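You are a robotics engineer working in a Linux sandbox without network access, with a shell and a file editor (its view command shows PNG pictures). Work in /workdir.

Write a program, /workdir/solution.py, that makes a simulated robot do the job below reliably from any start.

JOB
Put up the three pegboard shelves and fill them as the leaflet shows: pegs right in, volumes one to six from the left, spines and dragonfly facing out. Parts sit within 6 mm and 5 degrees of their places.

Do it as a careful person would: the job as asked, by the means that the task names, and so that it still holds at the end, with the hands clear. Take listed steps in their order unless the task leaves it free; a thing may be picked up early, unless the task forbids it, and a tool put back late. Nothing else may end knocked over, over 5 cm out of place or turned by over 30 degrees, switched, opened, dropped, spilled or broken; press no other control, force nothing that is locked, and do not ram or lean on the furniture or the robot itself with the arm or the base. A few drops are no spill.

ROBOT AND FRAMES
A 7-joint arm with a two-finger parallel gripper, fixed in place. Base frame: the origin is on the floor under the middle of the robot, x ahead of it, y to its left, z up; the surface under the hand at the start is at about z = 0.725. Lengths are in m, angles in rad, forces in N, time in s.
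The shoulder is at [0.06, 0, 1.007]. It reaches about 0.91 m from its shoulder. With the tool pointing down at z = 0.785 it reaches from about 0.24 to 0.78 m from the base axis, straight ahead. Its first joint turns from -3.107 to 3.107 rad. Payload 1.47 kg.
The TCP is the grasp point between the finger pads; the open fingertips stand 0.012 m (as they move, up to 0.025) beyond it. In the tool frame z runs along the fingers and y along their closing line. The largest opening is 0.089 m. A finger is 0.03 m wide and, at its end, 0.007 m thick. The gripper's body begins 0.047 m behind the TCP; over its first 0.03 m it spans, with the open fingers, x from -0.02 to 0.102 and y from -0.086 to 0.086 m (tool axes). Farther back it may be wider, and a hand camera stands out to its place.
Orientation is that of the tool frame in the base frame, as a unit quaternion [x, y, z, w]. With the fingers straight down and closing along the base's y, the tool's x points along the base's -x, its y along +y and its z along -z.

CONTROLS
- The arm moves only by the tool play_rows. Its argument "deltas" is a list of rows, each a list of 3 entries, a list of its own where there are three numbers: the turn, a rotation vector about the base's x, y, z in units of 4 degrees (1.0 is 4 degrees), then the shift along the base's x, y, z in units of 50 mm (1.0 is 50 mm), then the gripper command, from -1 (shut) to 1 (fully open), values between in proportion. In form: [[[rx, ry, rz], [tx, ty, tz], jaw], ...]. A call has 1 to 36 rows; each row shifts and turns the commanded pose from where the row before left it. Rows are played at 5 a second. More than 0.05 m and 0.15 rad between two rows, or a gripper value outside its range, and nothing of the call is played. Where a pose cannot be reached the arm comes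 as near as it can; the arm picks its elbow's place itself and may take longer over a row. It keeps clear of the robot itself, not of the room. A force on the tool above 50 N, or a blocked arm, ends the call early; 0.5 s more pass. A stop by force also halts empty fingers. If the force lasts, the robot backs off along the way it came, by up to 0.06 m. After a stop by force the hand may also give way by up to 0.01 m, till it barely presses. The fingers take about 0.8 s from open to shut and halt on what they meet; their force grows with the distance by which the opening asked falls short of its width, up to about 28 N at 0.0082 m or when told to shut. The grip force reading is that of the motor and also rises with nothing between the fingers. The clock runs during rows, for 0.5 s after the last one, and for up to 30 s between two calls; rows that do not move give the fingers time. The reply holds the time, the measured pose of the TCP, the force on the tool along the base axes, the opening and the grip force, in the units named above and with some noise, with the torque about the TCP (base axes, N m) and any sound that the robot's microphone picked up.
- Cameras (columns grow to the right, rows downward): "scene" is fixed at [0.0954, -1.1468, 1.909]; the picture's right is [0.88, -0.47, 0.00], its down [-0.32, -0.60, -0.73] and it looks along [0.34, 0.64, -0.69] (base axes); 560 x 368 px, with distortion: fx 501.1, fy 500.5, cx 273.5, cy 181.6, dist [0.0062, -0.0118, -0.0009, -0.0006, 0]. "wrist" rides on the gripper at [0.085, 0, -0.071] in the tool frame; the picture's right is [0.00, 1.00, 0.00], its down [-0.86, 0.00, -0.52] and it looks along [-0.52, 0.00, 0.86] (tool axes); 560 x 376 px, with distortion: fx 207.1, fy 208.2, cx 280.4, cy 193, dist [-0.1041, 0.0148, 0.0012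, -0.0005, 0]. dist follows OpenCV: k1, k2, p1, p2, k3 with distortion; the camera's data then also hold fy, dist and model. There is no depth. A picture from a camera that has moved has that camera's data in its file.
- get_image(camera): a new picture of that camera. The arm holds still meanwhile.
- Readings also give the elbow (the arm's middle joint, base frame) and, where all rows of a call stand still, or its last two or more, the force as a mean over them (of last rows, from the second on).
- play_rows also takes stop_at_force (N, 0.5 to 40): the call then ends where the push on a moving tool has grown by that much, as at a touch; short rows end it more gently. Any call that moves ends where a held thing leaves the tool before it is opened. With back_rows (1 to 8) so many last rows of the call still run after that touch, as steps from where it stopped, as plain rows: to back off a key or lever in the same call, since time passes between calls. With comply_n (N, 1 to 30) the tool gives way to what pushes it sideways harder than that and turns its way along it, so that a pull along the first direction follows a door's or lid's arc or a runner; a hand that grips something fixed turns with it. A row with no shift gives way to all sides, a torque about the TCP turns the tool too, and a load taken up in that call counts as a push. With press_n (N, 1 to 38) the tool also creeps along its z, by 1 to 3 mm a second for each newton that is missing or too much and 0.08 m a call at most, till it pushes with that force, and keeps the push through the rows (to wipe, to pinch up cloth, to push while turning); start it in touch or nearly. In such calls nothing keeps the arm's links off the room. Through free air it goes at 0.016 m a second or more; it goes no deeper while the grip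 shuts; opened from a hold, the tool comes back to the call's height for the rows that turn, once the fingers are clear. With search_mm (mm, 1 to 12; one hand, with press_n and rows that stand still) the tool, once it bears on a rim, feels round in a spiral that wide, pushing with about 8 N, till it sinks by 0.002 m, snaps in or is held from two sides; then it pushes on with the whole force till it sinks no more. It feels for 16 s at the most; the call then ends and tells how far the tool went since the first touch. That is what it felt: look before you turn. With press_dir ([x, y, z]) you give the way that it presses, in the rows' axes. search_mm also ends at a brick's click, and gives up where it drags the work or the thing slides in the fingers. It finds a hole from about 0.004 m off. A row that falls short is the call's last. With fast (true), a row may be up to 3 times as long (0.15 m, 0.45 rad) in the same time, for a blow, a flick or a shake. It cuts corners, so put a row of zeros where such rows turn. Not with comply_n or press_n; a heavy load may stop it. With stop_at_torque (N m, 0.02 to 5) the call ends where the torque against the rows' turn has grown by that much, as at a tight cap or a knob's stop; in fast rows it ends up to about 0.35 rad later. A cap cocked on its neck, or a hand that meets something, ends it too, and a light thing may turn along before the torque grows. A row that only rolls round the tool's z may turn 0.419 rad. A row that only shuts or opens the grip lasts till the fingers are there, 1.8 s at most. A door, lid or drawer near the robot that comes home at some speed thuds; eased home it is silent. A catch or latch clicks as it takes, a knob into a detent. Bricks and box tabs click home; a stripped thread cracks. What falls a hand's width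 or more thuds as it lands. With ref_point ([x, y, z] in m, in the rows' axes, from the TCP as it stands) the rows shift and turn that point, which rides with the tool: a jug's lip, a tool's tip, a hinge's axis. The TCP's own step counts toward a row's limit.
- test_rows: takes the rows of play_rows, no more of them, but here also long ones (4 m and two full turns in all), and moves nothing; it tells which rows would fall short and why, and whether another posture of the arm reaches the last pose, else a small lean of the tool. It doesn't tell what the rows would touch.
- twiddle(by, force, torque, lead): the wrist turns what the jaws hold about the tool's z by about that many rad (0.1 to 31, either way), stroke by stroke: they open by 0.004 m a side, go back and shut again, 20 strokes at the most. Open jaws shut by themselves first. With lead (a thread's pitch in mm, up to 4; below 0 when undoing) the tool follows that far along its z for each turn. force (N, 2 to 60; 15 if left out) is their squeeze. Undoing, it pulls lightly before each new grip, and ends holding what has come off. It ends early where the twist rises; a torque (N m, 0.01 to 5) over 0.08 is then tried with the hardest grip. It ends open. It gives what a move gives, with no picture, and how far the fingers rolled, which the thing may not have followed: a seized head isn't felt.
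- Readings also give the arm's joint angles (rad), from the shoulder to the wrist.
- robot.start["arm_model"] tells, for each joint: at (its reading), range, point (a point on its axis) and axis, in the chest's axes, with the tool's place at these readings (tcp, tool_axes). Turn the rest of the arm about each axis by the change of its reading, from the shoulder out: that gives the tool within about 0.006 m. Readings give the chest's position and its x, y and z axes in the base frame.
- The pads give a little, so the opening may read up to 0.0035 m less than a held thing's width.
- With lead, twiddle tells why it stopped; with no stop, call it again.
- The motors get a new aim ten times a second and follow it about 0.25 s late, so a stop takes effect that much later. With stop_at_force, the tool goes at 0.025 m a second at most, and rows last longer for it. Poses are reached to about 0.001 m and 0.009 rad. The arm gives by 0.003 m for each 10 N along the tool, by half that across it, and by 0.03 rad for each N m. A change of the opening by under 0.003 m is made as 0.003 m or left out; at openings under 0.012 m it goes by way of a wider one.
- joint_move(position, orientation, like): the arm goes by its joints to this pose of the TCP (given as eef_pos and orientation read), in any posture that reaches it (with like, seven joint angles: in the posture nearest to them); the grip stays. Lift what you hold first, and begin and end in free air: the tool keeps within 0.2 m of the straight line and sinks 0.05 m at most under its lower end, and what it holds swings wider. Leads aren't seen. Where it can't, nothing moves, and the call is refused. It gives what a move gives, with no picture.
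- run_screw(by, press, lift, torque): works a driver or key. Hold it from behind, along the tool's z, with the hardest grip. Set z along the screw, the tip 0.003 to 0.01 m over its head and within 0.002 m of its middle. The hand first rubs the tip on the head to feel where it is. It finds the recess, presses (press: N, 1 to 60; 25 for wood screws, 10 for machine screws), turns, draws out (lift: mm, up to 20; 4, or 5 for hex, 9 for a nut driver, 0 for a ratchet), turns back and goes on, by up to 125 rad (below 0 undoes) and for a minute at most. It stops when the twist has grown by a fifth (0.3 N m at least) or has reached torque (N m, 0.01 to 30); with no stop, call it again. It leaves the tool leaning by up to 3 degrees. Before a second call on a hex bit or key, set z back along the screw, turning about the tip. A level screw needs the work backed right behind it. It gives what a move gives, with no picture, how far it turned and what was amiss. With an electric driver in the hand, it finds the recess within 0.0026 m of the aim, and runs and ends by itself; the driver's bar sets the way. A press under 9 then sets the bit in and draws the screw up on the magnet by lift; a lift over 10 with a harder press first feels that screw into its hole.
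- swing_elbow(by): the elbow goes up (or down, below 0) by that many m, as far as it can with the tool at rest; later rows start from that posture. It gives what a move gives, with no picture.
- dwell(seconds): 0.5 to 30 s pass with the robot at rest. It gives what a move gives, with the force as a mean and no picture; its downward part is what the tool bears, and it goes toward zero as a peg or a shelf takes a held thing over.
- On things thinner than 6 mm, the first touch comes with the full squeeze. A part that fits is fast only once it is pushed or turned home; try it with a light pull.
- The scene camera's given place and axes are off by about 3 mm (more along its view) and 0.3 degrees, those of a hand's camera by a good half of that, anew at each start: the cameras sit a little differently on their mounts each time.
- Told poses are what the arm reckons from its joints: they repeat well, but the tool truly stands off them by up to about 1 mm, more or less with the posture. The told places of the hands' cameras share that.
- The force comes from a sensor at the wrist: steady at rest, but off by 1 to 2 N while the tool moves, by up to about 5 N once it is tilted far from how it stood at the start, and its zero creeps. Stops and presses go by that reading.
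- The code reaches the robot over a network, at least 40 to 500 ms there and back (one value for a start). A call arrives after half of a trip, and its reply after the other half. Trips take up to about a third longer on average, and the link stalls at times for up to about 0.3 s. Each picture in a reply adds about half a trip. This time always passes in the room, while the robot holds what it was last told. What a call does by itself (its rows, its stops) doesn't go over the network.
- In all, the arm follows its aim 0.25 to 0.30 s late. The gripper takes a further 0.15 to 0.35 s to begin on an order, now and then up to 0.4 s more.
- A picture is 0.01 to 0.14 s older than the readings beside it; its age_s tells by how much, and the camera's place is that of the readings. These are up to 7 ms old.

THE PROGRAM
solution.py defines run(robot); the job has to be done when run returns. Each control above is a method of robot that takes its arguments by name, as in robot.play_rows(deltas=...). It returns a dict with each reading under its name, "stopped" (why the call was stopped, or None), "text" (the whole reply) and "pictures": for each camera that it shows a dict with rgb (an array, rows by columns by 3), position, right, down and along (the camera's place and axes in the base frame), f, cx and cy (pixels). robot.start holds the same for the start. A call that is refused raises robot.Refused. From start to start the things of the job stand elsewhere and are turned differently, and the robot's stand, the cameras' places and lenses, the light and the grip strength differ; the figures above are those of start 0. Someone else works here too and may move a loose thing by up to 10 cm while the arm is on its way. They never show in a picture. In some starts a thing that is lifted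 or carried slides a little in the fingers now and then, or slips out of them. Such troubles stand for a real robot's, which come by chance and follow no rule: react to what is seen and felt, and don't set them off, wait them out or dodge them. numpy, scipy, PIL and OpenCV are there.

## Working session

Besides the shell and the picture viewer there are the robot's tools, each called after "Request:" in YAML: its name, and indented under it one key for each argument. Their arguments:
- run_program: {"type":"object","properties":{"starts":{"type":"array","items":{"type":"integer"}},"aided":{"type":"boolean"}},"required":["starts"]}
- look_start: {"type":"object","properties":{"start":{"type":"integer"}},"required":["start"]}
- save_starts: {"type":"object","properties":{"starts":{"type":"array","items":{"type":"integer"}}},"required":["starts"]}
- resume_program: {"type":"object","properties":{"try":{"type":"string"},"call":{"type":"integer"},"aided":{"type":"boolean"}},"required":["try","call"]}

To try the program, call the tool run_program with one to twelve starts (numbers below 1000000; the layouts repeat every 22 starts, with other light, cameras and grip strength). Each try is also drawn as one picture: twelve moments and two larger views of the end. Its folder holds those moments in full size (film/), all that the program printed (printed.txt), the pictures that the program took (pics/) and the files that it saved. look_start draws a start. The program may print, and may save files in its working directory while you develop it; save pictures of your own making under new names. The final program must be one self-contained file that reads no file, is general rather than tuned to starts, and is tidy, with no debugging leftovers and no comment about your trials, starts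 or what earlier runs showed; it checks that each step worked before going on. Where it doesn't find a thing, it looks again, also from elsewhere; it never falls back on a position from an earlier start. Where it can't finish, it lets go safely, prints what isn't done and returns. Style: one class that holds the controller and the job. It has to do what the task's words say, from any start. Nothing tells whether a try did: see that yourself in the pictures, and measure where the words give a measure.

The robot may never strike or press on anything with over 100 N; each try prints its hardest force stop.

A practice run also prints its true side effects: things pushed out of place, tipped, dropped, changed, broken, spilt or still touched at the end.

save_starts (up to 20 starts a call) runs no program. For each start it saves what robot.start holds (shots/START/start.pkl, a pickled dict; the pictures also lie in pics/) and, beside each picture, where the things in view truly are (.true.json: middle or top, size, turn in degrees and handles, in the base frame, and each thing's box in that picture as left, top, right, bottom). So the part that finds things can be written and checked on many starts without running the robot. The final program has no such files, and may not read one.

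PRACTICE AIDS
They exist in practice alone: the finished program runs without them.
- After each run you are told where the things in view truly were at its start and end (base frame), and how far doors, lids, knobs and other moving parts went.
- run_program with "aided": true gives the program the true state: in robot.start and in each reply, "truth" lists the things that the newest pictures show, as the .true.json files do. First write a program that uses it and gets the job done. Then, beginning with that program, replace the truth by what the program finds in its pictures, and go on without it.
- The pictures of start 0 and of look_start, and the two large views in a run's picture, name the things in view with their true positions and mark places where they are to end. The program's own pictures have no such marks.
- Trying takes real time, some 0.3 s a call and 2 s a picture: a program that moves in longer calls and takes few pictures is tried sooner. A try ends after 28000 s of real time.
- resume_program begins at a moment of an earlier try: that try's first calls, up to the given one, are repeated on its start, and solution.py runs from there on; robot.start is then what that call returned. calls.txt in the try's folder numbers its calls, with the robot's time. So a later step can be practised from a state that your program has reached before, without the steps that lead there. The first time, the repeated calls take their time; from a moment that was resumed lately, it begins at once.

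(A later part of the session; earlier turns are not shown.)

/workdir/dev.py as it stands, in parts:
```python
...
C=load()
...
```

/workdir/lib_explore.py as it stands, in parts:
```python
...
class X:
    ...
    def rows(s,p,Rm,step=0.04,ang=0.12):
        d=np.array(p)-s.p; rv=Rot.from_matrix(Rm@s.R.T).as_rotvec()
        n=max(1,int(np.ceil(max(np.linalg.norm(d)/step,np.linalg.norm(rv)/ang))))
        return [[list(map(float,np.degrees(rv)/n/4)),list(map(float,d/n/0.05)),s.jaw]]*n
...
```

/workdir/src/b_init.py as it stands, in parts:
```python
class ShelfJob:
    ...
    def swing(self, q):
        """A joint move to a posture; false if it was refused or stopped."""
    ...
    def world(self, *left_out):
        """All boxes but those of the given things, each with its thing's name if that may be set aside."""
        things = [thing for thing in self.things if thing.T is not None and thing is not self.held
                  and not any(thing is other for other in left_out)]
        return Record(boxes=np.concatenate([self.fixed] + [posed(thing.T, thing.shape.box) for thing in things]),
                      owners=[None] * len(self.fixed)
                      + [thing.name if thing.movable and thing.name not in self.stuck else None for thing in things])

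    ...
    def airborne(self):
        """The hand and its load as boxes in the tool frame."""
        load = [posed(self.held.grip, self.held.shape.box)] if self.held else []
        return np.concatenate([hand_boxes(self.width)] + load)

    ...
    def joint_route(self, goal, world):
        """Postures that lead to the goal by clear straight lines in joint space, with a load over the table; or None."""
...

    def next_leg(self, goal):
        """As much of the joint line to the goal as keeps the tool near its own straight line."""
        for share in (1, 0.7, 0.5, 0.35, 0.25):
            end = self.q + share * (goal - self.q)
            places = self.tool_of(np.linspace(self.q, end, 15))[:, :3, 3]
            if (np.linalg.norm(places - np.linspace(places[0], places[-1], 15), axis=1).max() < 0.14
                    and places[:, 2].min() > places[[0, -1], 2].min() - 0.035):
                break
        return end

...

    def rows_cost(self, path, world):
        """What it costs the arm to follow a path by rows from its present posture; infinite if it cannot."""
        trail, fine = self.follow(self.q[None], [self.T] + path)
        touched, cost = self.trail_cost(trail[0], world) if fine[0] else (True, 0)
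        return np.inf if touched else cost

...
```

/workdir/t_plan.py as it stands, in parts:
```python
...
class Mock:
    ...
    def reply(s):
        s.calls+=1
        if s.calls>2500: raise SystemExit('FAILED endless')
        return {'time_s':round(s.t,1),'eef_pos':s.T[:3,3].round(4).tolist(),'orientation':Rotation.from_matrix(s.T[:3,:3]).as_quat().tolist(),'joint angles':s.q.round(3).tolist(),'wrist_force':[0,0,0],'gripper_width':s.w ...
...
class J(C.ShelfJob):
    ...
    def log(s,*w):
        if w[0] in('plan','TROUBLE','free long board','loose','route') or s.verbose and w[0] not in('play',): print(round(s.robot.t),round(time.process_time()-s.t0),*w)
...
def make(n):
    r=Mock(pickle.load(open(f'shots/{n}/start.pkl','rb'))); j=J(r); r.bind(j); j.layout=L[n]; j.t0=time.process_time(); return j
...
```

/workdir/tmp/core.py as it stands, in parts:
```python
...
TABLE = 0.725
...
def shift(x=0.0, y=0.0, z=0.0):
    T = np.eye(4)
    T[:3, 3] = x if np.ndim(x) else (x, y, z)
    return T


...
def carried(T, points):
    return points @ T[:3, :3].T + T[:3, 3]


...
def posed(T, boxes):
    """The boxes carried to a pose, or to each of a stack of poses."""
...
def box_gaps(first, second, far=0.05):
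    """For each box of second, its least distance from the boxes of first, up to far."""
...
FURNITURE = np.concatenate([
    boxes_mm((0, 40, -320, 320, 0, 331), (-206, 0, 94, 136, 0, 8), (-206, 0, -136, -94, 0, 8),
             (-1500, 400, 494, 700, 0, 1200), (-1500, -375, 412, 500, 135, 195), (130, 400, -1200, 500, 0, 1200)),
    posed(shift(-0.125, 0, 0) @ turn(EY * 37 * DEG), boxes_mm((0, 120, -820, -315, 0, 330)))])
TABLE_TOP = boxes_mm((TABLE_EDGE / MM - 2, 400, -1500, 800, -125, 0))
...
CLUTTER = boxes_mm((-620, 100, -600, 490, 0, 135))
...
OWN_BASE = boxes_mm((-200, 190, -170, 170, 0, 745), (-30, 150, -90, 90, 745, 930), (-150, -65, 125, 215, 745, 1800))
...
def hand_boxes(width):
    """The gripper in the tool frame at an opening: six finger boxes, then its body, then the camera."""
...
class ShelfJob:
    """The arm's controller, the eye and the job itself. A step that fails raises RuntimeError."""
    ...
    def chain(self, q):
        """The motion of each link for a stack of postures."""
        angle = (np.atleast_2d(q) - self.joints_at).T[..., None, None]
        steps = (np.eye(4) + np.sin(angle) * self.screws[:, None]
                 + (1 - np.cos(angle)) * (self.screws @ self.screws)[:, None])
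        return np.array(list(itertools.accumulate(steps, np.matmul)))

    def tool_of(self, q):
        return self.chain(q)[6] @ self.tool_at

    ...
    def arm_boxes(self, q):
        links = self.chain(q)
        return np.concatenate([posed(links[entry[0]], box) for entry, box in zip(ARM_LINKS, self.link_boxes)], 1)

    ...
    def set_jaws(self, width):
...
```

```bash
cd /workdir && sed -n 796,812p runs/032_start238/log.txt | cut -c1-250; cat t_plan.py
```

```text
1158.0 refit volume 1 1 0.002 [-1.6  0.2  0.  -0.   0.  -0.1] 0.56 113 
1158.0 refit volume 1 1 0.022 [ 0.2  0.4  0.  -0.   0.  -0.3] 0.57 116 
1158.0 INSPECT volume 1 [ 2.4 -1.6  0.   0.   0.   0.2] True 
1158.0 plan volume 2 (set(), 14.7, [0.729, -0.016], '', [12.0, 2.0, 20.0], 'straight', [0.0, 0.0, 1.0], 0.026, [-40.0, 0.0, 34.0], [0.46, 0.27, -0.85])
1158.0 CHECKPOINT volume 2
    1161.8 swing like [ 0.61  0.33 -0.72  1.37 -0.58 -0.58  1.14] off 0.06 [0.7177, 0.1617, 1.4618] [0.579, 0.318, -0.653, 1.377, -0.559, -0.564, 1.089] F [1.2, -0.5, -0.2] w 0.0352 0.1 
    1163.7 swing like [ 0.4   0.4   0.22  1.69 -0.22  0.51  0.61] off 0.5 [0.6609, 0.4184, 1.2297] [0.478, 0.26, 0.129, 1.642, -0.15, 0.005, 0.288] F [-4.3, -12.5, -5.5] w 0.0352 0.0 the force on the tool passed its limit at 109 N (the readings are f
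    1165.2 swing like [ 0.1  -0.14  0.43  1.83 -0.45  0.28  0.98] off 0.01 [0.5874, 0.3275, 1.3074] [0.105, -0.141, 0.424, 1.826, -0.463, 0.286, 0.995] F [0.6, -0.4, 0.0] w 0.0352 0.0 
    1167.9 swing like [-0.33  0.8   1.25  1.61 -1.14  0.85  1.09] off 0.05 [0.6362, 0.3826, 0.9888] [-0.305, 0.756, 1.201, 1.618, -1.084, 0.808, 1.075] F [0.9, 0.2, -0.2] w 0.0352 0.1 
    1169.2 play 1 {} [0.6362, 0.3826, 0.9888] [-0.305, 0.756, 1.201, 1.618, -1.084, 0.808, 1.075] F [0.9, 0.1, -0.1] w 0.0484 0.1 
1169.2 refit volume 2 1 0.011 [-0.5 -0.2  0.   0.   0.   0.4] 0.53 73 
1169.2 refit volume 2 1 0.002 [-0.  0.  0.  0.  0.  0.] 0.53 73 
1169.2 refit volume 2 1 0.022 [-0. -0.  0.  0.  0.  0.] 0.53 73 
    1174.4 play 21 {'stop_at_force': 13} [0.6374, 0.3683, 0.8882] [-0.283, 0.838, 1.042, 1.723, -1.264, 0.621, 1.203] F [1.0, 0.1, 0.1] w 0.0484 0.1 
1174.4 refit volume 2 2 0.011 [ 0.3 -0.2  0.   0.   0.  -0.3] 0.56 150 
1174.4 refit volume 2 1 0.002 [ 0.4 -0.1  0.   0.   0.  -0.1] 0.55 77 
1174.4 refit volume 2 1 0.022 [ 0.4 -0.1  0.   0.   0.  -0. ] 0.55 77 
from dev import *
import time,traceback
from scipy.spatial.transform import Rotation
np.set_printoptions(suppress=True,linewidth=200)
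L=pickle.load(open('tmp/layouts.pkl','rb'))
class Mock:
    class Refused(Exception): pass
    def __init__(s,start): s.start=start; s.t=0; s.calls=0
    def bind(s,j): s.j=j; s.q=j.q.copy(); s.T=j.T.copy(); s.w=0.0889; s.want=s.keep=None
    def reply(s):
        s.calls+=1
        if s.calls>2500: raise SystemExit('FAILED endless')
        return {'time_s':round(s.t,1),'eef_pos':s.T[:3,3].round(4).tolist(),'orientation':Rotation.from_matrix(s.T[:3,:3]).as_quat().tolist(),'joint angles':s.q.round(3).tolist(),'wrist_force':[0,0,0],'gripper_width':s.w,'gripper_force':0,'stopped':None,'text':''}
    def play_rows(s,deltas,**o):
        for r,t,jaw in deltas:
            s.T=C.twisted(s.T,np.r_[np.array(t)*.05,np.array(r)*4*C.DEG])
            q,ok=s.j.solve(s.T,s.q[None],6); s.q=q[0]
            if not ok[0]: print('   !! row fell short',s.T[:3,3].round(3))
            s.w=.0889*(jaw+1)/2
            if jaw>-1: s.keep=None
            if jaw==-1 and (s.want or s.keep): s.w=s.want or s.keep
            s.t+=.2
        s.t+=.7
        return s.reply()
    def joint_move(s,position,like,orientation):
        s.q=np.array(like); s.T=s.j.tool_of(s.q)[0]; s.t+=3
        return s.reply()
class J(C.ShelfJob):
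    verbose=False
    def look(s): return None
    def truly(s,*a): return ''
    def checkpoint(s,l): pass
    def confirm(s,*a): return True
    def refit(s,thing,views,*a,**k): return Record(T=thing.T,score=1,count=200)
    def remeasure(s,thing): pass
    def learn_grip(s): s.held_edges=None; s.robot.want=None; s.robot.keep=s.width
    def look_from(s,*a):
        s.look=lambda:True
        return super().look_from(*a)
    def feel(s,goal,force,step):
        s.move(goal); return force not in (8,7,13)
    def lower(s,at): s.move(at); return True
    def lay_board(s,at): s.move(at); return True
    def seat_peg(s,at): s.move(at); return True
    def swing(s,q):
        if s.held: print('!!jointmove',s.held.name)
        return super().swing(q)
    def pick_up(s,thing,plan):
        s.robot.want=plan.pick.hold.width; super().pick_up(thing,plan)
    def log(s,*w):
        if w[0] in('plan','TROUBLE','free long board','loose','route') or s.verbose and w[0] not in('play',): print(round(s.robot.t),round(time.process_time()-s.t0),*w)
    def survey(s):
        l=s.layout; s.board=B=l['board']
        B[2,3]=.725; s.things=[s.new_thing(*x) for x in C.LEAFLET]
        for t in s.things: t.T=l['things'][t.name]; t.movable=t.kind not in('peg','long board','short board')
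        s.fixed=np.concatenate([C.posed(B,C.TABLE_TOP),C.OWN_BASE,C.posed(B,C.FURNITURE)]+[C.posed(t.T,C.HOLDERS[t.kind]) for t in s.things if not t.movable])
        for t in s.things:
            if t.kind=='short board' and t.T[1,2]>0: t.T=t.T@C.turn(C.EX*np.pi)
        s.things=[t for t in s.things if t.T is not None]
def make(n):
    r=Mock(pickle.load(open(f'shots/{n}/start.pkl','rb'))); j=J(r); r.bind(j); j.layout=L[n]; j.t0=time.process_time(); return j
if __name__=='__main__':
  for n in sys.argv[1:]:
    J.verbose=n.endswith('v'); n=int(n.rstrip('v'))
    j=make(n); print('== layout',n)
    try: j.work(); print('OK' if all(t.placed for t in j.things) else 'FAILED',round(j.robot.t),j.robot.calls)
    except RuntimeError as e: print('FAILED',e,[f.name for f in traceback.extract_tb(e.__traceback__)])
```

```bash
cd /workdir && cat > t_stray.py <<'E'
from t_plan import *
import re,glob
j=make(0); rows=[]; n=0
for f in sorted(glob.glob('runs/03[0-2]_start*/log.txt')):
    prev=None; dy=0
    for l in open(f):
        if ' pegboard [' in l: dy=float(l.split('[')[1].split()[1])
        if not l.startswith('    '): continue
        m=re.findall(r'\[([^\]]*)\]',l)
        q=[np.array(list(map(float,x.split(',')))) for x in m if x.count(',')==6]
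        if not q: continue
        q=q[0]
        if ' swing ' in l and prev is not None:
            n+=1; like=np.array(list(map(float,m[0].split())))
            if np.abs(like-q).max()>.25:
                A=j.tool_of(np.linspace(prev,like,25)); B=j.tool_of(np.linspace(prev,q,25))
                pa,pb=A[:,:3,3],B[:,:3,3]
                stray=np.linalg.norm(pa[None]-pb[:,None],axis=2).min(1).max()
                st=np.linalg.norm(pb-np.linspace(pb[0],pb[-1],25),axis=1).max()
                rows.append((round(stray,3),round(st,3),round(np.linalg.norm(pa[0]-pa[-1]),2),round(np.abs(like-prev).max(),2),round(np.abs(q-prev).max(),2),round(np.abs(like-q).max(),2),round(dy+.494-pa[:,1].max(),2),round(dy+.494-pb[:,1].max(),2),f[5:17],l.split()[0],prev.round(1),like.round(1),q.round(1)))
        prev=q
rows.sort(key=lambda r:-r[0]); print(n,len(rows)); print('stray fromline travel asked done off gapPlanned gapTrue')
for r in rows[:22]: print(*r[:10])
R=np.array([r[:8] for r in rows])
for lo,hi in((0,.1),(.1,.2),(.2,.3),(.3,.45),(.45,2)):
    k=(R[:,2]>=lo)&(R[:,2]<hi); print('travel',lo,hi,k.sum(),R[k,0].max(initial=0),np.percentile(R[k,0],90).round(3) if k.any() else 0)
for lo,hi in((0,.4),(.4,.8),(.8,1.2),(1.2,2),(2,9)):
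    k=(R[:,3]>=lo)&(R[:,3]<hi); print('asked',lo,hi,k.sum(),R[k,0].max(initial=0),np.percentile(R[k,0],90).round(3) if k.any() else 0)
E
timeout 300 python t_stray.py | cut -c1-150
```

```text
6905 232
stray fromline travel asked done off gapPlanned gapTrue
0.328 0.355 0.25 1.8 3.28 2.09 0.54 0.54 031_start124 6009.1
0.259 0.265 0.25 1.4 3.74 3.3 0.45 0.45 032_start228 1127.7
0.25 0.234 0.32 2.03 5.18 3.15 0.51 0.54 032_start226 53.5
0.227 0.248 0.35 2.07 5.19 3.12 0.52 0.58 030_start0/l 49.3
0.222 0.248 0.34 2.07 5.19 3.12 0.52 0.58 030_start109 51.0
0.222 0.249 0.34 2.06 5.19 3.13 0.52 0.58 030_start111 59.9
0.213 0.232 0.23 1.71 4.87 3.15 0.26 0.06 030_start108 3776.0
0.196 0.266 0.5 1.04 2.13 2.67 0.19 0.06 030_start113 3236.7
0.17 0.05 0.53 1.07 0.8 0.5 0.06 0.03 032_start238 1163.7
0.166 0.18 0.25 1.49 2.59 2.13 0.14 0.13 032_start230 856.8
0.145 0.208 0.27 2.45 2.06 1.76 0.75 0.69 030_start0/l 2847.1
0.137 0.113 0.48 2.33 2.66 3.13 0.28 0.28 032_start239 1877.2
0.117 0.238 0.27 1.92 5.14 3.22 0.59 0.52 031_start124 11.3
0.112 0.24 0.27 1.98 5.24 3.26 0.59 0.53 032_start227 11.8
0.104 0.134 0.22 1.15 1.66 1.0 0.15 0.15 031_start124 4037.2
0.103 0.026 0.43 0.68 1.6 1.02 0.84 0.85 031_start124 4649.7
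0.091 0.091 0.31 1.6 3.73 3.15 1.02 1.02 031_start124 2013.5
0.079 0.028 0.24 0.64 0.82 1.1 0.76 0.78 032_start236 49.1
0.06 0.015 0.18 1.11 0.54 0.6 1.0 1.0 031_start120 330.0
0.045 0.047 0.33 1.32 1.45 1.45 0.23 0.24 030_start113 3244.9
0.04 0.131 0.39 2.17 2.4 1.2 0.81 0.81 030_start0/l 2074.4
0.027 0.018 0.27 0.7 0.44 0.5 0.72 0.72 032_start236 47.0
travel 0 0.1 184 0.02 0.001
travel 0.1 0.2 9 0.06 0.029
travel 0.2 0.3 19 0.328 0.222
travel 0.3 0.45 14 0.25 0.226
travel 0.45 2 6 0.196 0.183
asked 0 0.4 60 0.021 0.001
asked 0.4 0.8 126 0.103 0.0
asked 0.8 1.2 14 0.196 0.15
asked 1.2 2 18 0.328 0.227
asked 2 9 14 0.25 0.226
```

```bash
cd /workdir && cat >> t_stray.py <<'E'
print('short')
import collections
S=[r for r in rows if r[2]<.1]; print(collections.Counter(r[8] for r in S).most_common(12))
seen=set()
for r in S:
    key=(r[8],int(float(r[9])/60))
    if key in seen: continue
    seen.add(key); print(r[2:5].__repr__().replace('np.float64',''),r[8][4:],r[9],*r[10:])
print('long')
for r in rows[:12]: print(r[8][4:],*r[10:])
print(j.limits.round(2))
E
timeout 300 python t_stray.py | sed -n '/^short/,$p' | sed -E 's/\. /.0/g; s/  +/ /g; s/\[ /[/g' | cut -c1-190 | awk 'NR<24 || /^long/ {p=1} NR>=24 && !/^long/ && !q {p=0} /^long/ {q=1} p||q'
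```

```text
short
[('031_start124', 41), ('030_start109', 40), ('030_start111', 20), ('032_start236', 20), ('030_start107', 20), ('030_start110', 20), ('032_start223', 19), ('030_start114', 1), ('030_start105
((0.07), (2.59), (2.2)) start111 1923.9 [0.4 0.1 -0.5 2.2 2.4 0.2 -0.9] [0.9 0.4 -1.0 2.3 -0.1 -0.2 0.5] [0.9 0.3 -0.9 2.3 0.2 -0.2 0.1]
((0.03), (0.68), (0.46)) start114 1784.6 [-0.8 0.2 0.3 1.8 0.9 0.7 -1.3] [-0.1 -0.0 -0.2 2.1 1.1 0.3 -1.2] [-0.4 -0.0 0.1 2.1 1.1 0.3 -1.2]
((0.08), (1.22), (1.21)) start105 1737.0 [-0.0 -0.2 -0.1 2.3 0.2 0.4 -0.3] [-0.8 0.0 0.7 2.0 -1.0 0.8 0.6] [-0.4 0.0 0.4 2.0 -1.0 0.8 0.6]
((0.08), (3.46), (3.45)) start109 1703.3 [-0.7 0.0 0.5 2.3 1.4 0.4 -1.7] [-0.3 0.0 -0.0 2.8 -0.4 -0.6 1.7] [-0.8 0.0 0.5 2.8 -0.4 -0.7 1.7]
((0.03), (0.52), (0.1)) start124 2425.4 [0.1 -1.3 -0.0 2.6 -2.6 -1.0 2.5] [0.5 -1.4 0.0 2.6 -3.0 -0.9 3.0] [0.1 -1.4 -0.1 2.7 -2.6 -1.0 2.5]
((0.08), (3.4), (3.4)) start124 4862.6 [-0.7 -0.0 0.6 2.3 1.4 0.4 -1.7] [-0.2 -0.0 0.0 2.8 -0.3 -0.6 1.7] [-0.7 -0.0 0.6 2.8 -0.2 -0.6 1.7]
((0.09), (3.43), (3.42)) start236 1535.1 [-0.6 -0.0 0.4 2.3 1.4 0.4 -1.7] [-0.2 -0.0 -0.0 2.8 -0.3 -0.6 1.7] [-0.6 -0.0 0.4 2.8 -0.3 -0.6 1.7]
((0.07), (0.85), (0.86)) start0/l 1190.8 [0.6 -0.1 0.1 2.4 -0.4 1.1 1.5] [1.0 0.0 -0.0 2.3 -1.0 1.3 2.3] [0.7 0.1 0.3 2.3 -1.0 1.3 2.3]
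((0.04), (0.39), (0.39)) start229 1844.4 [0.8 0.3 -0.9 2.4 -0.4 -0.3 0.6] [1.2 0.4 -1.3 2.4 -0.4 -0.2 0.8] [1.1 0.4 -1.2 2.4 -0.2 -0.2 0.6]
((0.0), (0.56), (0.0)) start107 767.9 [0.3 0.0 -0.2 2.6 -3.0 1.1 -1.6] [0.9 0.0 -0.8 2.6 -3.0 1.1 -1.6] [0.3 0.0 -0.2 2.6 -3.0 1.1 -1.6]
((0.0), (0.56), (0.0)) start110 768.7 [0.3 0.0 -0.2 2.6 -3.0 1.1 -1.6] [0.9 0.0 -0.8 2.6 -3.0 1.1 -1.6] [0.3 0.0 -0.2 2.6 -3.0 1.1 -1.6]
((0.0), (0.31), (0.0)) start223 2086.7 [0.4 0.3 -0.8 1.9 -2.2 -0.2 2.4] [0.4 0.3 -0.7 1.8 -2.5 -0.2 2.7] [0.4 0.3 -0.8 1.9 -2.2 -0.2 2.4]
((0.0), (0.56), (0.0)) start107 780.9 [0.3 0.0 -0.2 2.6 -3.0 1.1 -1.6] [0.9 0.0 -0.8 2.6 -3.0 1.1 -1.6] [0.3 0.0 -0.2 2.6 -3.0 1.1 -1.6]
((0.0), (0.77), (0.0)) start109 883.0 [0.2 0.0 -0.1 2.6 -3.0 1.1 -1.6] [1.0 0.0 -0.9 2.6 -3.0 1.1 -1.6] [0.2 0.0 -0.1 2.6 -3.0 1.1 -1.6]
((0.0), (0.77), (0.0)) start109 900.6 [0.2 0.0 -0.1 2.6 -3.0 1.1 -1.6] [1.0 0.0 -0.9 2.6 -3.0 1.1 -1.6] [0.2 0.0 -0.1 2.6 -3.0 1.1 -1.6]
((0.0), (0.56), (0.0)) start110 780.7 [0.3 0.0 -0.2 2.6 -3.0 1.1 -1.6] [0.9 0.0 -0.8 2.6 -3.0 1.1 -1.6] [0.3 0.0 -0.2 2.6 -3.0 1.1 -1.6]
((0.0), (0.31), (0.0)) start223 2100.6 [0.4 0.3 -0.8 1.9 -2.2 -0.2 2.4] [0.4 0.3 -0.7 1.8 -2.5 -0.2 2.7] [0.4 0.3 -0.8 1.9 -2.2 -0.2 2.4]
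((0.0), (0.39), (0.0)) start236 1561.0 [-0.6 -0.0 0.4 2.8 -0.3 -0.6 1.7] [-0.2 -0.0 -0.0 2.8 -0.3 -0.6 1.7] [-0.6 -0.0 0.4 2.8 -0.3 -0.6 1.7]
long
start124 [0.6 -0.8 -0.3 2.6 2.6 -1.0 -2.4] [0.4 -0.4 -0.4 2.9 0.8 -1.2 -1.0] [-1.7 -1.2 0.8 3.0 -0.6 -0.9 0.9]
start228 [1.0 0.6 -1.6 1.9 -2.0 -1.0 2.2] [0.9 -0.8 -1.3 2.4 -1.6 -0.8 1.8] [0.1 -0.8 -0.4 2.6 1.7 0.9 -0.9]
start226 [-1.0 -0.3 0.0 2.0 -2.2 -0.9 1.6] [0.0 -0.3 -0.2 2.3 -0.2 -1.1 -0.4] [0.1 -0.7 -0.1 2.2 3.0 0.6 2.7]
start0/l [-1.2 -0.3 0.2 2.3 -2.7 -1.0 2.0] [-0.5 -0.2 0.0 2.5 -0.6 -1.1 0.4] [-0.6 -0.6 0.3 2.4 2.5 0.7 -2.5]
start109 [-1.2 -0.3 0.2 2.3 -2.7 -1.0 2.0] [-0.5 -0.2 0.0 2.5 -0.6 -1.1 0.4] [-0.6 -0.6 0.3 2.4 2.5 0.7 -2.5]
start111 [-1.2 -0.3 0.2 2.3 -2.7 -1.0 2.0] [-0.5 -0.2 0.0 2.5 -0.6 -1.1 0.4] [-0.6 -0.6 0.3 2.4 2.5 0.7 -2.5]
start108 [0.1 0.5 0.6 1.6 1.9 -0.9 -1.6] [0.5 0.6 -0.4 1.7 0.2 -1.0 0.1] [-0.3 0.3 0.5 1.7 -3.0 0.7 2.8]
start113 [0.1 -0.1 0.3 2.3 -0.3 0.4 0.5] [0.3 -1.1 0.1 2.3 -0.8 0.5 1.1] [1.1 -0.6 0.1 1.9 1.7 -1.3 -1.6]
start238 [0.6 0.3 -0.7 1.4 -0.6 -0.6 1.1] [0.4 0.4 0.2 1.7 -0.2 0.5 0.6] [0.5 0.3 0.1 1.6 -0.2 0.0 0.3]
start230 [1.0 -0.6 0.0 2.6 -0.5 1.3 1.9] [1.2 -1.2 -0.3 2.8 0.4 0.3 0.4] [-0.1 -0.6 0.2 2.4 -1.7 -1.3 2.6]
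start0/l [-1.6 0.2 -0.1 2.3 -2.1 -1.5 0.4] [-0.6 0.3 0.3 2.6 0.3 -1.4 0.3] [-2.3 -1.5 1.5 2.7 -0.1 -1.2 2.0]
start239 [1.3 0.3 -0.9 2.2 -0.3 0.3 1.4] [-0.9 0.2 0.6 2.6 0.2 -1.5 -0.9] [-0.2 -0.4 -0.2 2.6 -2.9 1.0 2.2]
[[-3.05 -2.02 -3.05 -0.05 -3.05 -1.66 -3.05]
 [3.05 2.06 3.05 3.16 3.05 3.11 3.05]]
```

```bash
cd /workdir && cat > t_stray2.py <<'E'
from t_plan import *
import re,glob
j=make(0); D=[]
for f in sorted(glob.glob('runs/03[0-2]_start*/log.txt')):
    prev=None; w=.089; dy=0
    for l in open(f):
        if ' pegboard [' in l: dy=float(l.split('[')[1].split()[1])
        m=re.findall(r'\[([^\]]*)\]',l)
        if ' refused ' in l and prev is not None: D.append((2,np.array(list(map(float,m[0].split()))),prev,w,dy,f[5:17]+l.split()[0]))
        if not l.startswith('    '): continue
        q=[np.array(list(map(float,x.split(',')))) for x in m if x.count(',')==6]
        if not q: continue
        q=q[0]; w=float(l.split(' w ')[1].split()[0])
        if ' swing ' in l and prev is not None:
            like=np.array(list(map(float,m[0].split())))
            A,B=j.chain(like),j.chain(q)
            el=np.linalg.norm(C.carried(A[2,0],j.points[3])-C.carried(B[2,0],j.points[3]))
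            D.append((int(np.abs(like-q).max()>.25 and (el>.04 or np.abs(like-q).max()>2)),like,prev,w,dy,f[5:17]+l.split()[0]))
        prev=q
def gaps(q,w):
    arm=j.arm_boxes(q)[0]; hand=C.posed(j.tool_of(q)[0],C.hand_boxes(w))
    return C.box_gaps(hand[[7,8,9,10,12,13]],arm[1:2],.2)[0], C.box_gaps(np.concatenate([arm,hand]),C.OWN_BASE[2:],.2)[0], C.box_gaps(np.concatenate([arm[1:],hand]),C.OWN_BASE[:2],.2).min()
G=np.array([gaps(d[1],d[3]) for d in D]); K=np.array([d[0] for d in D]); Q=np.array([d[1] for d in D])
print(np.bincount(K))
for name,g in zip(('forearm','post','base'),G.T):
    print(name,[(round(lo,3),np.bincount(K[(g>=lo)&(g<lo+.015)],minlength=3).tolist()) for lo in np.arange(-.045,.09,.015)])
rest=[k for k in range(len(D)) if K[k]==1 and G[k].min()>.03]
for k in rest: print(D[k][5],D[k][2].round(1),Q[k].round(1),G[k].round(2),j.tool_of(Q[k])[0,:3,3].round(2))
E
timeout 500 python t_stray2.py | sed -E 's/np.float64//g; s/\. /.0/g; s/  +/ /g; s/\[ /[/g' | cut -c1-330 | head -40
```

```text
[6856 49 114]
forearm [((-0.045), [1, 0, 0]), ((-0.03), [1, 0, 3]), ((-0.015), [0, 0, 2]), ((0.0), [0, 0, 0]), ((0.015), [1, 0, 0]), ((0.03), [6, 0, 0]), ((0.045), [83, 1, 3]), ((0.06), [79, 3, 0]), ((0.075), [262, 3, 7]), ((0.09), [159, 0, 1])]
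post [((-0.045), [0, 0, 0]), ((-0.03), [0, 0, 0]), ((-0.015), [1, 0, 0]), ((0.0), [17, 0, 7]), ((0.015), [240, 2, 21]), ((0.03), [273, 0, 14]), ((0.045), [262, 1, 11]), ((0.06), [315, 23, 9]), ((0.075), [465, 4, 12]), ((0.09), [357, 1, 3])]
base [((-0.045), [0, 0, 0]), ((-0.03), [0, 0, 0]), ((-0.015), [0, 0, 0]), ((0.0), [26, 0, 2]), ((0.015), [102, 1, 18]), ((0.03), [137, 0, 24]), ((0.045), [102, 0, 8]), ((0.06), [85, 0, 7]), ((0.075), [127, 2, 1]), ((0.09), [229, 0, 1])]
030_start0/l49.3 [-1.2 -0.3 0.2 2.3 -2.7 -1.0 2.0] [-0.5 -0.2 0.0 2.5 -0.6 -1.1 0.4] [0.11 0.08 0.15] [0.55 -0.08 1.25]
030_start0/l2074.4 [-2.1 0.5 0.3 2.0 -2.5 -1.3 0.6] [-1.1 0.6 0.4 2.4 -0.3 -1.2 0.5] [0.08 0.2 0.13] [0.54 -0.37 0.99]
030_start0/l2847.1 [-1.6 0.2 -0.1 2.3 -2.1 -1.5 0.4] [-0.6 0.3 0.3 2.6 0.3 -1.4 0.3] [0.06 0.2 0.09] [0.5 -0.27 1.04]
030_start0/l2864.1 [-2.2 0.8 0.4 2.3 -2.4 -0.9 0.3] [-2.2 -1.4 0.6 2.9 -0.8 0.0 -0.3] [0.2 0.17 0.15] [0.08 -0.37 1.19]
030_start1083776.0 [0.1 0.5 0.6 1.6 1.9 -0.9 -1.6] [0.5 0.6 -0.4 1.7 0.2 -1.0 0.1] [0.12 0.2 0.2 ] [0.77 0.12 1.23]
030_start10951.0 [-1.2 -0.3 0.2 2.3 -2.7 -1.0 2.0] [-0.5 -0.2 0.0 2.5 -0.6 -1.1 0.4] [0.11 0.08 0.15] [0.55 -0.09 1.25]
030_start11159.9 [-1.2 -0.3 0.2 2.3 -2.7 -1.0 2.0] [-0.5 -0.2 0.0 2.5 -0.6 -1.1 0.4] [0.11 0.08 0.15] [0.55 -0.08 1.25]
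030_start1133244.9 [0.9 -0.9 -0.0 1.8 1.5 -1.1 -0.8] [1.0 -0.8 -0.3 2.1 0.2 -0.1 0.5] [0.2 0.14 0.2 ] [0.38 0.16 1.55]
030_start1133875.3 [0.1 0.6 -0.5 1.4 -2.6 -0.9 -0.5] [0.1 0.6 -0.1 1.9 -0.8 -1.0 -0.4] [0.12 0.2 0.2 ] [0.7 0.2 1.04]
031_start120330.0 [-0.1 1.3 -1.9 2.2 -0.4 -1.2 1.6] [-0.6 0.9 -0.8 2.0 -0.3 -1.4 0.6] [0.07 0.2 0.2 ] [0.39 -0.59 1.0 ]
031_start12411.3 [-1.9 -0.5 1.3 1.5 2.4 -0.9 -1.0] [-1.7 -0.7 1.1 2.0 0.5 -1.0 0.4] [0.12 0.07 0.2 ] [0.48 -0.09 1.54]
031_start1242013.5 [-1.9 0.2 0.6 2.3 -0.8 -0.2 0.5] [-2.6 0.7 0.9 2.4 -0.2 -1.3 -1.1] [0.08 0.19 0.17] [0.01 -0.59 1.04]
031_start1242425.4 [0.1 -1.3 -0.0 2.6 -2.6 -1.0 2.5] [0.5 -1.4 0.0 2.6 -3.0 -0.9 3.0] [0.13 0.06 0.17] [0.2 0.13 1.11]
031_start1242426.3 [0.1 -1.4 -0.1 2.7 -2.6 -1.0 2.5] [0.5 -1.4 0.0 2.6 -3.0 -0.9 3.0] [0.13 0.06 0.17] [0.2 0.13 1.11]
031_start1242427.1 [0.1 -1.4 -0.1 2.7 -2.6 -1.0 2.5] [0.5 -1.4 0.0 2.6 -3.0 -0.9 3.0] [0.13 0.06 0.17] [0.2 0.13 1.11]
031_start1242428.0 [0.1 -1.4 -0.1 2.7 -2.6 -1.0 2.5] [0.5 -1.4 0.0 2.6 -3.0 -0.9 3.0] [0.13 0.06 0.17] [0.2 0.13 1.11]
031_start1242428.8 [0.1 -1.4 -0.1 2.7 -2.6 -1.0 2.5] [0.5 -1.4 0.0 2.6 -3.0 -0.9 3.0] [0.13 0.06 0.17] [0.2 0.13 1.11]
031_start1242429.7 [0.1 -1.4 -0.1 2.7 -2.6 -1.0 2.5] [0.5 -1.4 0.0 2.6 -3.0 -0.9 3.0] [0.13 0.06 0.17] [0.2 0.13 1.11]
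031_start1242430.6 [0.1 -1.4 -0.1 2.7 -2.6 -1.0 2.5] [0.5 -1.4 0.0 2.6 -3.0 -0.9 3.0] [0.13 0.06 0.17] [0.2 0.13 1.11]
031_start1242431.4 [0.1 -1.4 -0.1 2.7 -2.6 -1.0 2.5] [0.5 -1.4 0.0 2.6 -3.0 -0.9 3.0] [0.13 0.06 0.17] [0.2 0.13 1.11]
031_start1242432.3 [0.1 -1.4 -0.1 2.7 -2.6 -1.0 2.5] [0.5 -1.4 0.0 2.6 -3.0 -0.9 3.0] [0.13 0.06 0.17] [0.2 0.13 1.11]
031_start1242433.2 [0.1 -1.4 -0.1 2.7 -2.6 -1.0 2.5] [0.5 -1.4 0.0 2.6 -3.0 -0.9 3.0] [0.13 0.06 0.17] [0.2 0.13 1.11]
031_start1242434.0 [0.1 -1.4 -0.1 2.7 -2.6 -1.0 2.5] [0.5 -1.4 0.0 2.6 -3.0 -0.9 3.0] [0.13 0.06 0.17] [0.2 0.13 1.11]
031_start1242435.1 [0.1 -1.4 -0.1 2.7 -2.6 -1.0 2.5] [0.5 -1.4 0.0 2.6 -3.0 -0.9 3.0] [0.13 0.06 0.17] [0.2 0.13 1.11]
031_start1242435.9 [0.1 -1.4 -0.1 2.7 -2.6 -1.0 2.5] [0.5 -1.4 0.0 2.6 -3.0 -0.9 3.0] [0.13 0.06 0.17] [0.2 0.13 1.11]
031_start1242436.8 [0.1 -1.4 -0.1 2.7 -2.6 -1.0 2.5] [0.5 -1.4 0.0 2.6 -3.0 -0.9 3.0] [0.13 0.06 0.17] [0.2 0.13 1.11]
031_start1242437.7 [0.1 -1.4 -0.1 2.7 -2.6 -1.0 2.5] [0.5 -1.4 0.0 2.6 -3.0 -0.9 3.0] [0.13 0.06 0.17] [0.2 0.13 1.11]
031_start1242438.5 [0.1 -1.4 -0.1 2.7 -2.6 -1.0 2.5] [0.5 -1.4 0.0 2.6 -3.0 -0.9 3.0] [0.13 0.06 0.17] [0.2 0.13 1.11]
031_start1242439.4 [0.1 -1.4 -0.1 2.7 -2.6 -1.0 2.5] [0.5 -1.4 0.0 2.6 -3.0 -0.9 3.0] [0.13 0.06 0.17] [0.2 0.13 1.11]
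031_start1242440.2 [0.1 -1.4 -0.1 2.7 -2.6 -1.0 2.5] [0.5 -1.4 0.0 2.6 -3.0 -0.9 3.0] [0.13 0.06 0.17] [0.2 0.13 1.11]
031_start1242441.1 [0.1 -1.4 -0.1 2.7 -2.6 -1.0 2.5] [0.5 -1.4 0.0 2.6 -3.0 -0.9 3.0] [0.13 0.06 0.17] [0.2 0.13 1.11]
031_start1242441.9 [0.1 -1.4 -0.1 2.7 -2.6 -1.0 2.5] [0.5 -1.4 0.0 2.6 -3.0 -0.9 3.0] [0.13 0.06 0.17] [0.2 0.13 1.11]
031_start1242449.7 [0.1 -1.3 -0.1 2.4 -2.6 -1.1 2.5] [0.5 -1.4 0.0 2.5 -3.0 -1.0 3.0] [0.11 0.06 0.2 ] [0.17 0.11 1.15]
031_start1243485.0 [0.2 -1.0 -0.5 2.8 -0.6 0.9 0.4] [0.4 -1.4 -0.6 2.4 -0.3 1.2 0.4] [0.19 0.14 0.2 ] [0.33 -0.13 1.17]
031_start1244037.2 [1.0 -0.2 -0.3 1.9 -0.8 0.6 1.9] [1.1 -0.3 -1.0 2.4 -0.6 -0.6 1.1] [0.17 0.11 0.2 ] [0.6 0.15 1.22]
031_start1244649.7 [-0.5 -0.3 -0.5 1.1 0.5 0.9 -0.9] [0.2 -1.0 -1.2 1.0 0.5 0.9 -0.9] [0.2 0.1 0.2] [-0.1 -0.52 1.54]
```

```bash
cd /workdir && cp -r src old/src_v2i_before && python - <<'E'
import re
p='src/b_init.py'; s=open(p).read()
a=s.index('    def next_leg(self, goal):'); b=s.index('    def rows_cost(')
s=s[:a]+'''    def next_leg(self, goal, world):
        """The part of the joint line to the goal that is asked for at once.

        The robot picks its own way and strays from a long leg, so the legs are the shorter the nearer a wall is.
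        """
        way = goal - self.q
        ahead = self.q + np.outer(np.linspace(0, 1, 6), way / max(np.abs(way).max(), 1))
        walls = world.boxes[world.boxes[:, 3, 2] > 0.55]
        room = box_gaps(posed(self.tool_of(ahead), self.airborne()), walls, 0.3).min(initial=0.3)
        way = way / max(np.ceil(np.abs(way).max() / np.interp(room, (0.1, 0.3), (0.3, 1.0))), 1)
        for share in (1, 0.7, 0.5):
            heights = self.tool_of(np.linspace(self.q, self.q + share * way, 9))[:, 2, 3]
            if heights.min() > heights[[0, -1]].min() - 0.035:
                break
        return self.q + share * way

    def travel(self, goal, world):
        """Goes to a posture by joint moves, with a new route wherever the arm takes up another posture than asked."""
        route, swerves = self.joint_route(goal, world), 0
        for _ in range(60):
            if not route or swerves > 4:
                break
            leg = self.next_leg(route[0], world)
            if not self.swing(leg):
                return False
            if np.abs(self.q - leg).max() > 0.25:
                route, swerves = self.joint_route(goal, world), swerves + 1
            elif np.allclose(leg, route[0]):
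                route = route[1:]
        return np.allclose(self.T, self.tool_of(goal)[0], atol=0.02)

'''+s[b:]
open(p,'w').write(s)
E
cat build.py; cat x_flat.py | head -20; cat dev.py | head -30
```

```text
import dev,sys,re
s=dev.source()
if len(sys.argv)>1 and sys.argv[1]=='final':
    s=''.join(l for l in s.splitlines(True) if not l.rstrip().endswith('#D'))
    s=re.sub(r'\n{4,}','\n\n\n',s)
elif len(sys.argv)>1: s+=open(sys.argv[1]).read()
compile(s,'solution.py','exec'); open('/workdir/solution.py','w').write(s); print(len(s.splitlines()),'lines')


SCENES = {'volume 1': (-265, 60, 1, 25, 0), 'volume 2': (-300, -40, -1, 25, -50), 'volume 3': (-330, 0, 1, 25, 80),
          'volume 4': (-250, -60, 1, 25, 30), 'right bookend': (-265, 20, 1, 50, 20)}


class Dropper(ShelfJob):
    def put_down(self, thing, place, targets):
        scene = None if place.spare else self.scenes.pop(thing.name, None)
        if scene is None:
            return super().put_down(thing, place, targets)
        x, y, side, angle, yaw = scene
        T = (self.board @ shift(x * MM, y * MM, thing.shape.half[2] + 0.035) @ turn(EZ * yaw * DEG)
             @ turn((EX * side if thing.kind != 'frame' else EY) * angle * DEG))
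        at = T @ inverse(thing.grip)
        far = self.on_board(at, -0.05, 0, 0.12)
        self.go_to_start([far, at])
        self.creep(at)
        self.set_jaws(OPENING)
        self.held = None
import glob,json,numpy as np,cv2,importlib.util,sys,os,pickle,warnings
from types import SimpleNamespace as Record
import viz
DY={}
for d,l in {0:(0,1,14,19,21),.05:(2,4,7,9,13),-.05:(5,6,8,10,11,12,15,16,18),-.1:(3,17,20)}.items():
    for s in l: DY[s]=d
def source():
    parts=sorted(glob.glob('/workdir/src/[a-z]_*.py'))
    return ''.join(open(p).read()+('\n\n' if p.endswith('a_head.py') else '' if 'z_' in p or p==parts[-2] else '\n') for p in parts)
def load():
    open(f'/workdir/tmp/core{os.getpid()}.tmp','w').write(source()); os.replace(f'/workdir/tmp/core{os.getpid()}.tmp','/workdir/tmp/core.py')
    spec=importlib.util.spec_from_file_location('core','/workdir/tmp/core.py'); m=importlib.util.module_from_spec(spec); spec.loader.exec_module(m); return m
C=load()
CAM=np.eye(4); a=np.radians(31.2); CAM[:3,:3]=np.array([[0,1,0],[-np.cos(a),0,-np.sin(a)],[-np.sin(a),0,np.cos(a)]]).T; CAM[:3,3]=[0.0845,0,-0.0706]
def job(start=0):
    st=pickle.load(open(f'/workdir/shots/{start%22}/start.pkl','rb'))
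    j=C.ShelfJob(Record(start=st)); j.log=lambda *a:None
    return j
def view(j,f,width=0.0889):
    p=viz.load(f); told=np.eye(4); told[:3]=np.array([p[k] for k in ('right','down','along','position')]).T
    j.T=told@C.inverse(CAM); j.width=width
    v=j.view_from(p); v.rgb=p['rgb']; v.file=f
    return v
def draw(j,v,items,k=2,screens=()):
    im=cv2.resize(v.rgb,None,fx=k,fy=k,interpolation=cv2.INTER_CUBIC)
    for edges,T,col in items:
        pk=j.edge_peaks(edges,T,v,screens,0.003)
        if pk:
            for u in (j.project(v,pk.points)+0.5)*k-0.5: cv2.circle(im,(int(round(u[0])),int(round(u[1]))),1 if k>2 else 0,col,-1)
    return im
```

```bash
cd /workdir && cat > x_legs.py <<'E'


def run(robot):
    np.set_printoptions(suppress=True, linewidth=200)
    j = ShelfJob(robot)
    j.board = shift(0.815, -0.05, TABLE)
    j.fixed = np.concatenate([posed(j.board, TABLE_TOP), OWN_BASE, posed(j.board, FURNITURE), posed(j.board, CLUTTER)])
    pairs = [([-1.2, -0.3, 0.2, 2.3, -2.7, -1.0, 2.0], [-0.5, -0.2, 0.0, 2.5, -0.6, -1.1, 0.4]),
             ([1.0, 0.6, -1.6, 1.9, -2.0, -1.0, 2.2], [0.9, -0.8, -1.3, 2.4, -1.6, -0.8, 1.8]),
             ([0.1, 0.5, 0.6, 1.6, 1.9, -0.9, -1.6], [0.5, 0.6, -0.4, 1.7, 0.2, -1.0, 0.1]),
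             ([0.579, 0.318, -0.653, 1.377, -0.559, -0.564, 1.089], [-0.33, 0.8, 1.25, 1.61, -1.14, 0.85, 1.09]),
             ([0.579, 0.318, -0.653, 1.377, -0.559, -0.564, 1.089], [0.4, 0.4, 0.22, 1.69, -0.22, 0.51, 0.61]),
             ([0.3, 0.0, -0.2, 2.6, -3.0, 1.1, -1.6], [0.9, 0.0, -0.8, 2.6, -3.0, 1.1, -1.6]),
             ([1.3, 0.3, -0.9, 2.2, -0.3, 0.3, 1.4], [-0.9, 0.2, 0.6, 2.6, 0.2, -1.5, -0.9])]
    j.set_jaws(0.035)
    for pair in pairs:
        for q in map(np.array, pair):
            t = j.reply['time_s']
            ok = j.travel(q, j.world())
            j.log('ARRIVED', ok, np.abs(q - j.q).max().round(2), round(j.reply['time_s'] - t, 1), j.T[:3, 3].round(2))
E
python build.py x_legs.py
```

```text
2838 lines
```

Request:
run_program:
  starts: [238]
  aided: true

```text
start 238: the program ran to its end; ended at 108 s after 69 calls; force stops 0; side effects: none; picture: runs/033_start238/film.png
truly, at the start (base frame, m): oak peg middle [0.55, 0.058, 0.746], turned -90.0 degrees; oak peg middle [0.55, 0.012, 0.746], turned -90.0 degrees; short walnut board middle [0.54, -0.275, 0.783], turned 0.0 degrees; oak peg middle [0.55, -0.038, 0.746], turned -90.0 degrees; oak peg middle [0.55, -0.088, 0.746], turned -90.0 degrees; long walnut board middle [0.66, -0.38, 0.783], turned -90.0 degrees; oak peg middle [0.55, -0.138, 0.746], turned -90.0 degrees; oak peg middle [0.55, -0.192, 0.746], turned -90.0 degrees; short walnut board middle [0.54, -0.345, 0.783], turned 0.0 degrees; blue pocket volume middle [0.629, 0.218, 0.79], turned -92.0 degrees; green pocket volume middle [0.674, 0.379, 0.79], turned -99.0 degrees; red pocket volume middle [0.626, 0.103, 0.79], turned -94.0 degrees; cream pocket volume middle [0.558, 0.275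, 0.79], turned -97.0 degrees; teal pocket volume middle [0.611, 0.15, 0.79], turned -91.0 degrees; brown pocket volume middle [0.698, 0.283, 0.79], turned -100.0 degrees; small black bookend middle [0.384, 0.207, 0.765], turned 83.0 degrees
truly, at the end (base frame, m): oak peg middle [0.55, 0.058, 0.746], turned -90.0 degrees; oak peg middle [0.55, 0.012, 0.746], turned -90.0 degrees; short walnut board middle [0.54, -0.275, 0.783], turned 0.0 degrees; oak peg middle [0.55, -0.038, 0.746], turned -90.0 degrees; oak peg middle [0.55, -0.088, 0.746], turned -90.0 degrees; long walnut board middle [0.66, -0.38, 0.783], turned -90.0 degrees; oak peg middle [0.55, -0.138, 0.746], turned -90.0 degrees; oak peg middle [0.55, -0.192, 0.746], turned -90.0 degrees; short walnut board middle [0.54, -0.345, 0.783], turned 0.0 degrees; blue pocket volume middle [0.629, 0.218, 0.79], turned -92.0 degrees; green pocket volume middle [0.674, 0.379, 0.79], turned -99.0 degrees; red pocket volume middle [0.626, 0.103, 0.79], turned -94.0 degrees; cream pocket volume middle [0.558, 0.275, 0.79], turned -97.0 degrees; teal pocket volume middle [0.611, 0.15, 0.79], turned -91.0 degrees; brown pocket volume middle [0.698, 0.283, 0.79], turned -100.0 degrees; dragonfly plaque middle [0.47, -0.482, 0.769], turned -62.0 degrees
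```

```bash
cd /workdir && cat runs/033_start238/log.txt | sed -E 's/ F \[.*//; s/\. /.0/g; s/  +/ /g; s/\[ /[/g' | awk '/ARRIVED|refused/ {print; next} /swing/ {match($0,/off [0-9.]+/); o=substr($0,RSTART+4,RLENGTH-4); if (o>0.12) print; else printf "."}' | cut -c1-200
```

```text
1.6 ARRIVED False 4.44 0.0 [0.43 0.01 1.16]
.. 7.7 swing like [0.01 -0.35 -0.2 2.31 -0.59 -0.35 -0.32] off 0.43 [0.6003, -0.0299, 1.2823] [-0.37, -0.323, 0.051, 2.238, -0.962, -0.415, 0.106]
 12.6 swing like [-0.5 -0.2 0.0 2.5 -0.6 -1.1 0.4] off 3.13 [0.5444, -0.1007, 1.2612] [-0.565, -0.583, 0.213, 2.436, 2.532, 0.712, -2.468]
....19.6 ARRIVED True 0.04 18.0 [0.54 -0.1 1.26]
..23.5 ARRIVED True 0.02 3.9 [0.57 -0.03 1.0 ]
. 26.4 swing like [0.9 -0.8 -1.3 2.4 -1.6 -0.8 1.8] off 0.48 [0.4689, -0.0299, 1.2468] [0.602, -0.321, -1.182, 2.381, -1.395, -1.253, 1.859]
 27.3 swing like [0.9 -0.8 -1.3 2.4 -1.6 -0.8 1.8] off 0.48 [0.4689, -0.0298, 1.2468] [0.606, -0.323, -1.183, 2.386, -1.388, -1.257, 1.855]
 28.2 swing like [0.9 -0.8 -1.3 2.4 -1.6 -0.8 1.8] off 0.48 [0.4689, -0.0298, 1.2468] [0.606, -0.323, -1.183, 2.386, -1.388, -1.257, 1.855]
 29.2 swing like [0.9 -0.8 -1.3 2.4 -1.6 -0.8 1.8] off 0.48 [0.4689, -0.0298, 1.2468] [0.606, -0.323, -1.183, 2.386, -1.388, -1.257, 1.855]
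 30.1 swing like [0.9 -0.8 -1.3 2.4 -1.6 -0.8 1.8] off 0.48 [0.4689, -0.0298, 1.2468] [0.606, -0.323, -1.183, 2.386, -1.388, -1.257, 1.855]
30.1 ARRIVED True 0.48 6.6 [0.47 -0.03 1.25]
.....38.3 ARRIVED True 0.0 8.2 [0.65 0.15 1.0 ]
....43.8 ARRIVED True 0.03 5.5 [0.77 0.12 1.22]
...47.5 ARRIVED True 0.07 3.7 [0.72 0.16 1.46]
 48.8 swing like [0.45 0.28 -0.33 1.32 -0.56 -0.2 1.02] off 0.13 [0.7426, 0.1936, 1.4372] [0.428, 0.29, -0.333, 1.3, -0.684, -0.204, 1.148]
.......58.3 ARRIVED True 0.06 10.8 [0.64 0.38 0.99]
... 64.8 swing like [0.19 -0.06 0.16 0.96 -1.14 0.23 1.22] off 0.18 [0.4829, 0.1757, 1.7385] [0.012, -0.058, 0.312, 0.965, -1.126, 0.218, 1.229]
..68.5 ARRIVED True 0.06 10.2 [0.72 0.16 1.46]
....73.9 ARRIVED True 0.01 5.4 [0.64 0.38 0.99]
...... 84.1 swing like [0.3 0.0 -0.2 2.6 -3.0 1.1 -1.6] off 0.15 [0.6053, 0.0297, 0.9858] [0.154, 0.003, -0.052, 2.601, -3.0, 1.101, -1.599]
84.1 ARRIVED True 0.15 10.2 [0.61 0.03 0.99]
 85.8 swing like [0.9 0.0 -0.8 2.6 -3.0 1.1 -1.6] off 0.75 [0.6053, 0.0294, 0.9869] [0.154, 0.0, -0.052, 2.599, -2.998, 1.098, -1.6]
 87.4 swing like [0.9 0.0 -0.8 2.6 -3.0 1.1 -1.6] off 0.75 [0.6053, 0.0294, 0.9868] [0.154, 0.0, -0.052, 2.599, -2.998, 1.098, -1.6]
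 89.0 swing like [0.9 0.0 -0.8 2.6 -3.0 1.1 -1.6] off 0.75 [0.6053, 0.0294, 0.9868] [0.154, 0.0, -0.052, 2.599, -2.998, 1.098, -1.6]
 90.7 swing like [0.9 0.0 -0.8 2.6 -3.0 1.1 -1.6] off 0.75 [0.6053, 0.0294, 0.9869] [0.154, 0.0, -0.052, 2.599, -2.998, 1.098, -1.6]
 92.3 swing like [0.9 0.0 -0.8 2.6 -3.0 1.1 -1.6] off 0.75 [0.6053, 0.0294, 0.9868] [0.154, 0.0, -0.052, 2.599, -2.998, 1.098, -1.6]
92.3 ARRIVED True 0.75 8.2 [0.61 0.03 0.99]
.. 98.4 swing like [1.01 0.01 -0.86 2.34 -0.98 0.51 0.68] off 0.14 [0.5725, 0.031, 0.9151] [0.871, 0.01, -0.723, 2.342, -0.981, 0.508, 0.674]
..100.9 ARRIVED True 0.01 8.6 [0.59 0.21 0.9 ]
. 103.6 swing like [0.5 -0.14 -0.48 2.28 -0.01 -0.25 0.66] off 0.2 [0.6634, 0.0012, 1.1711] [0.387, -0.129, -0.421, 2.269, -0.216, -0.248, 0.85]
...108.3 ARRIVED True 0.06 7.4 [0.52 -0.22 1.14]
```

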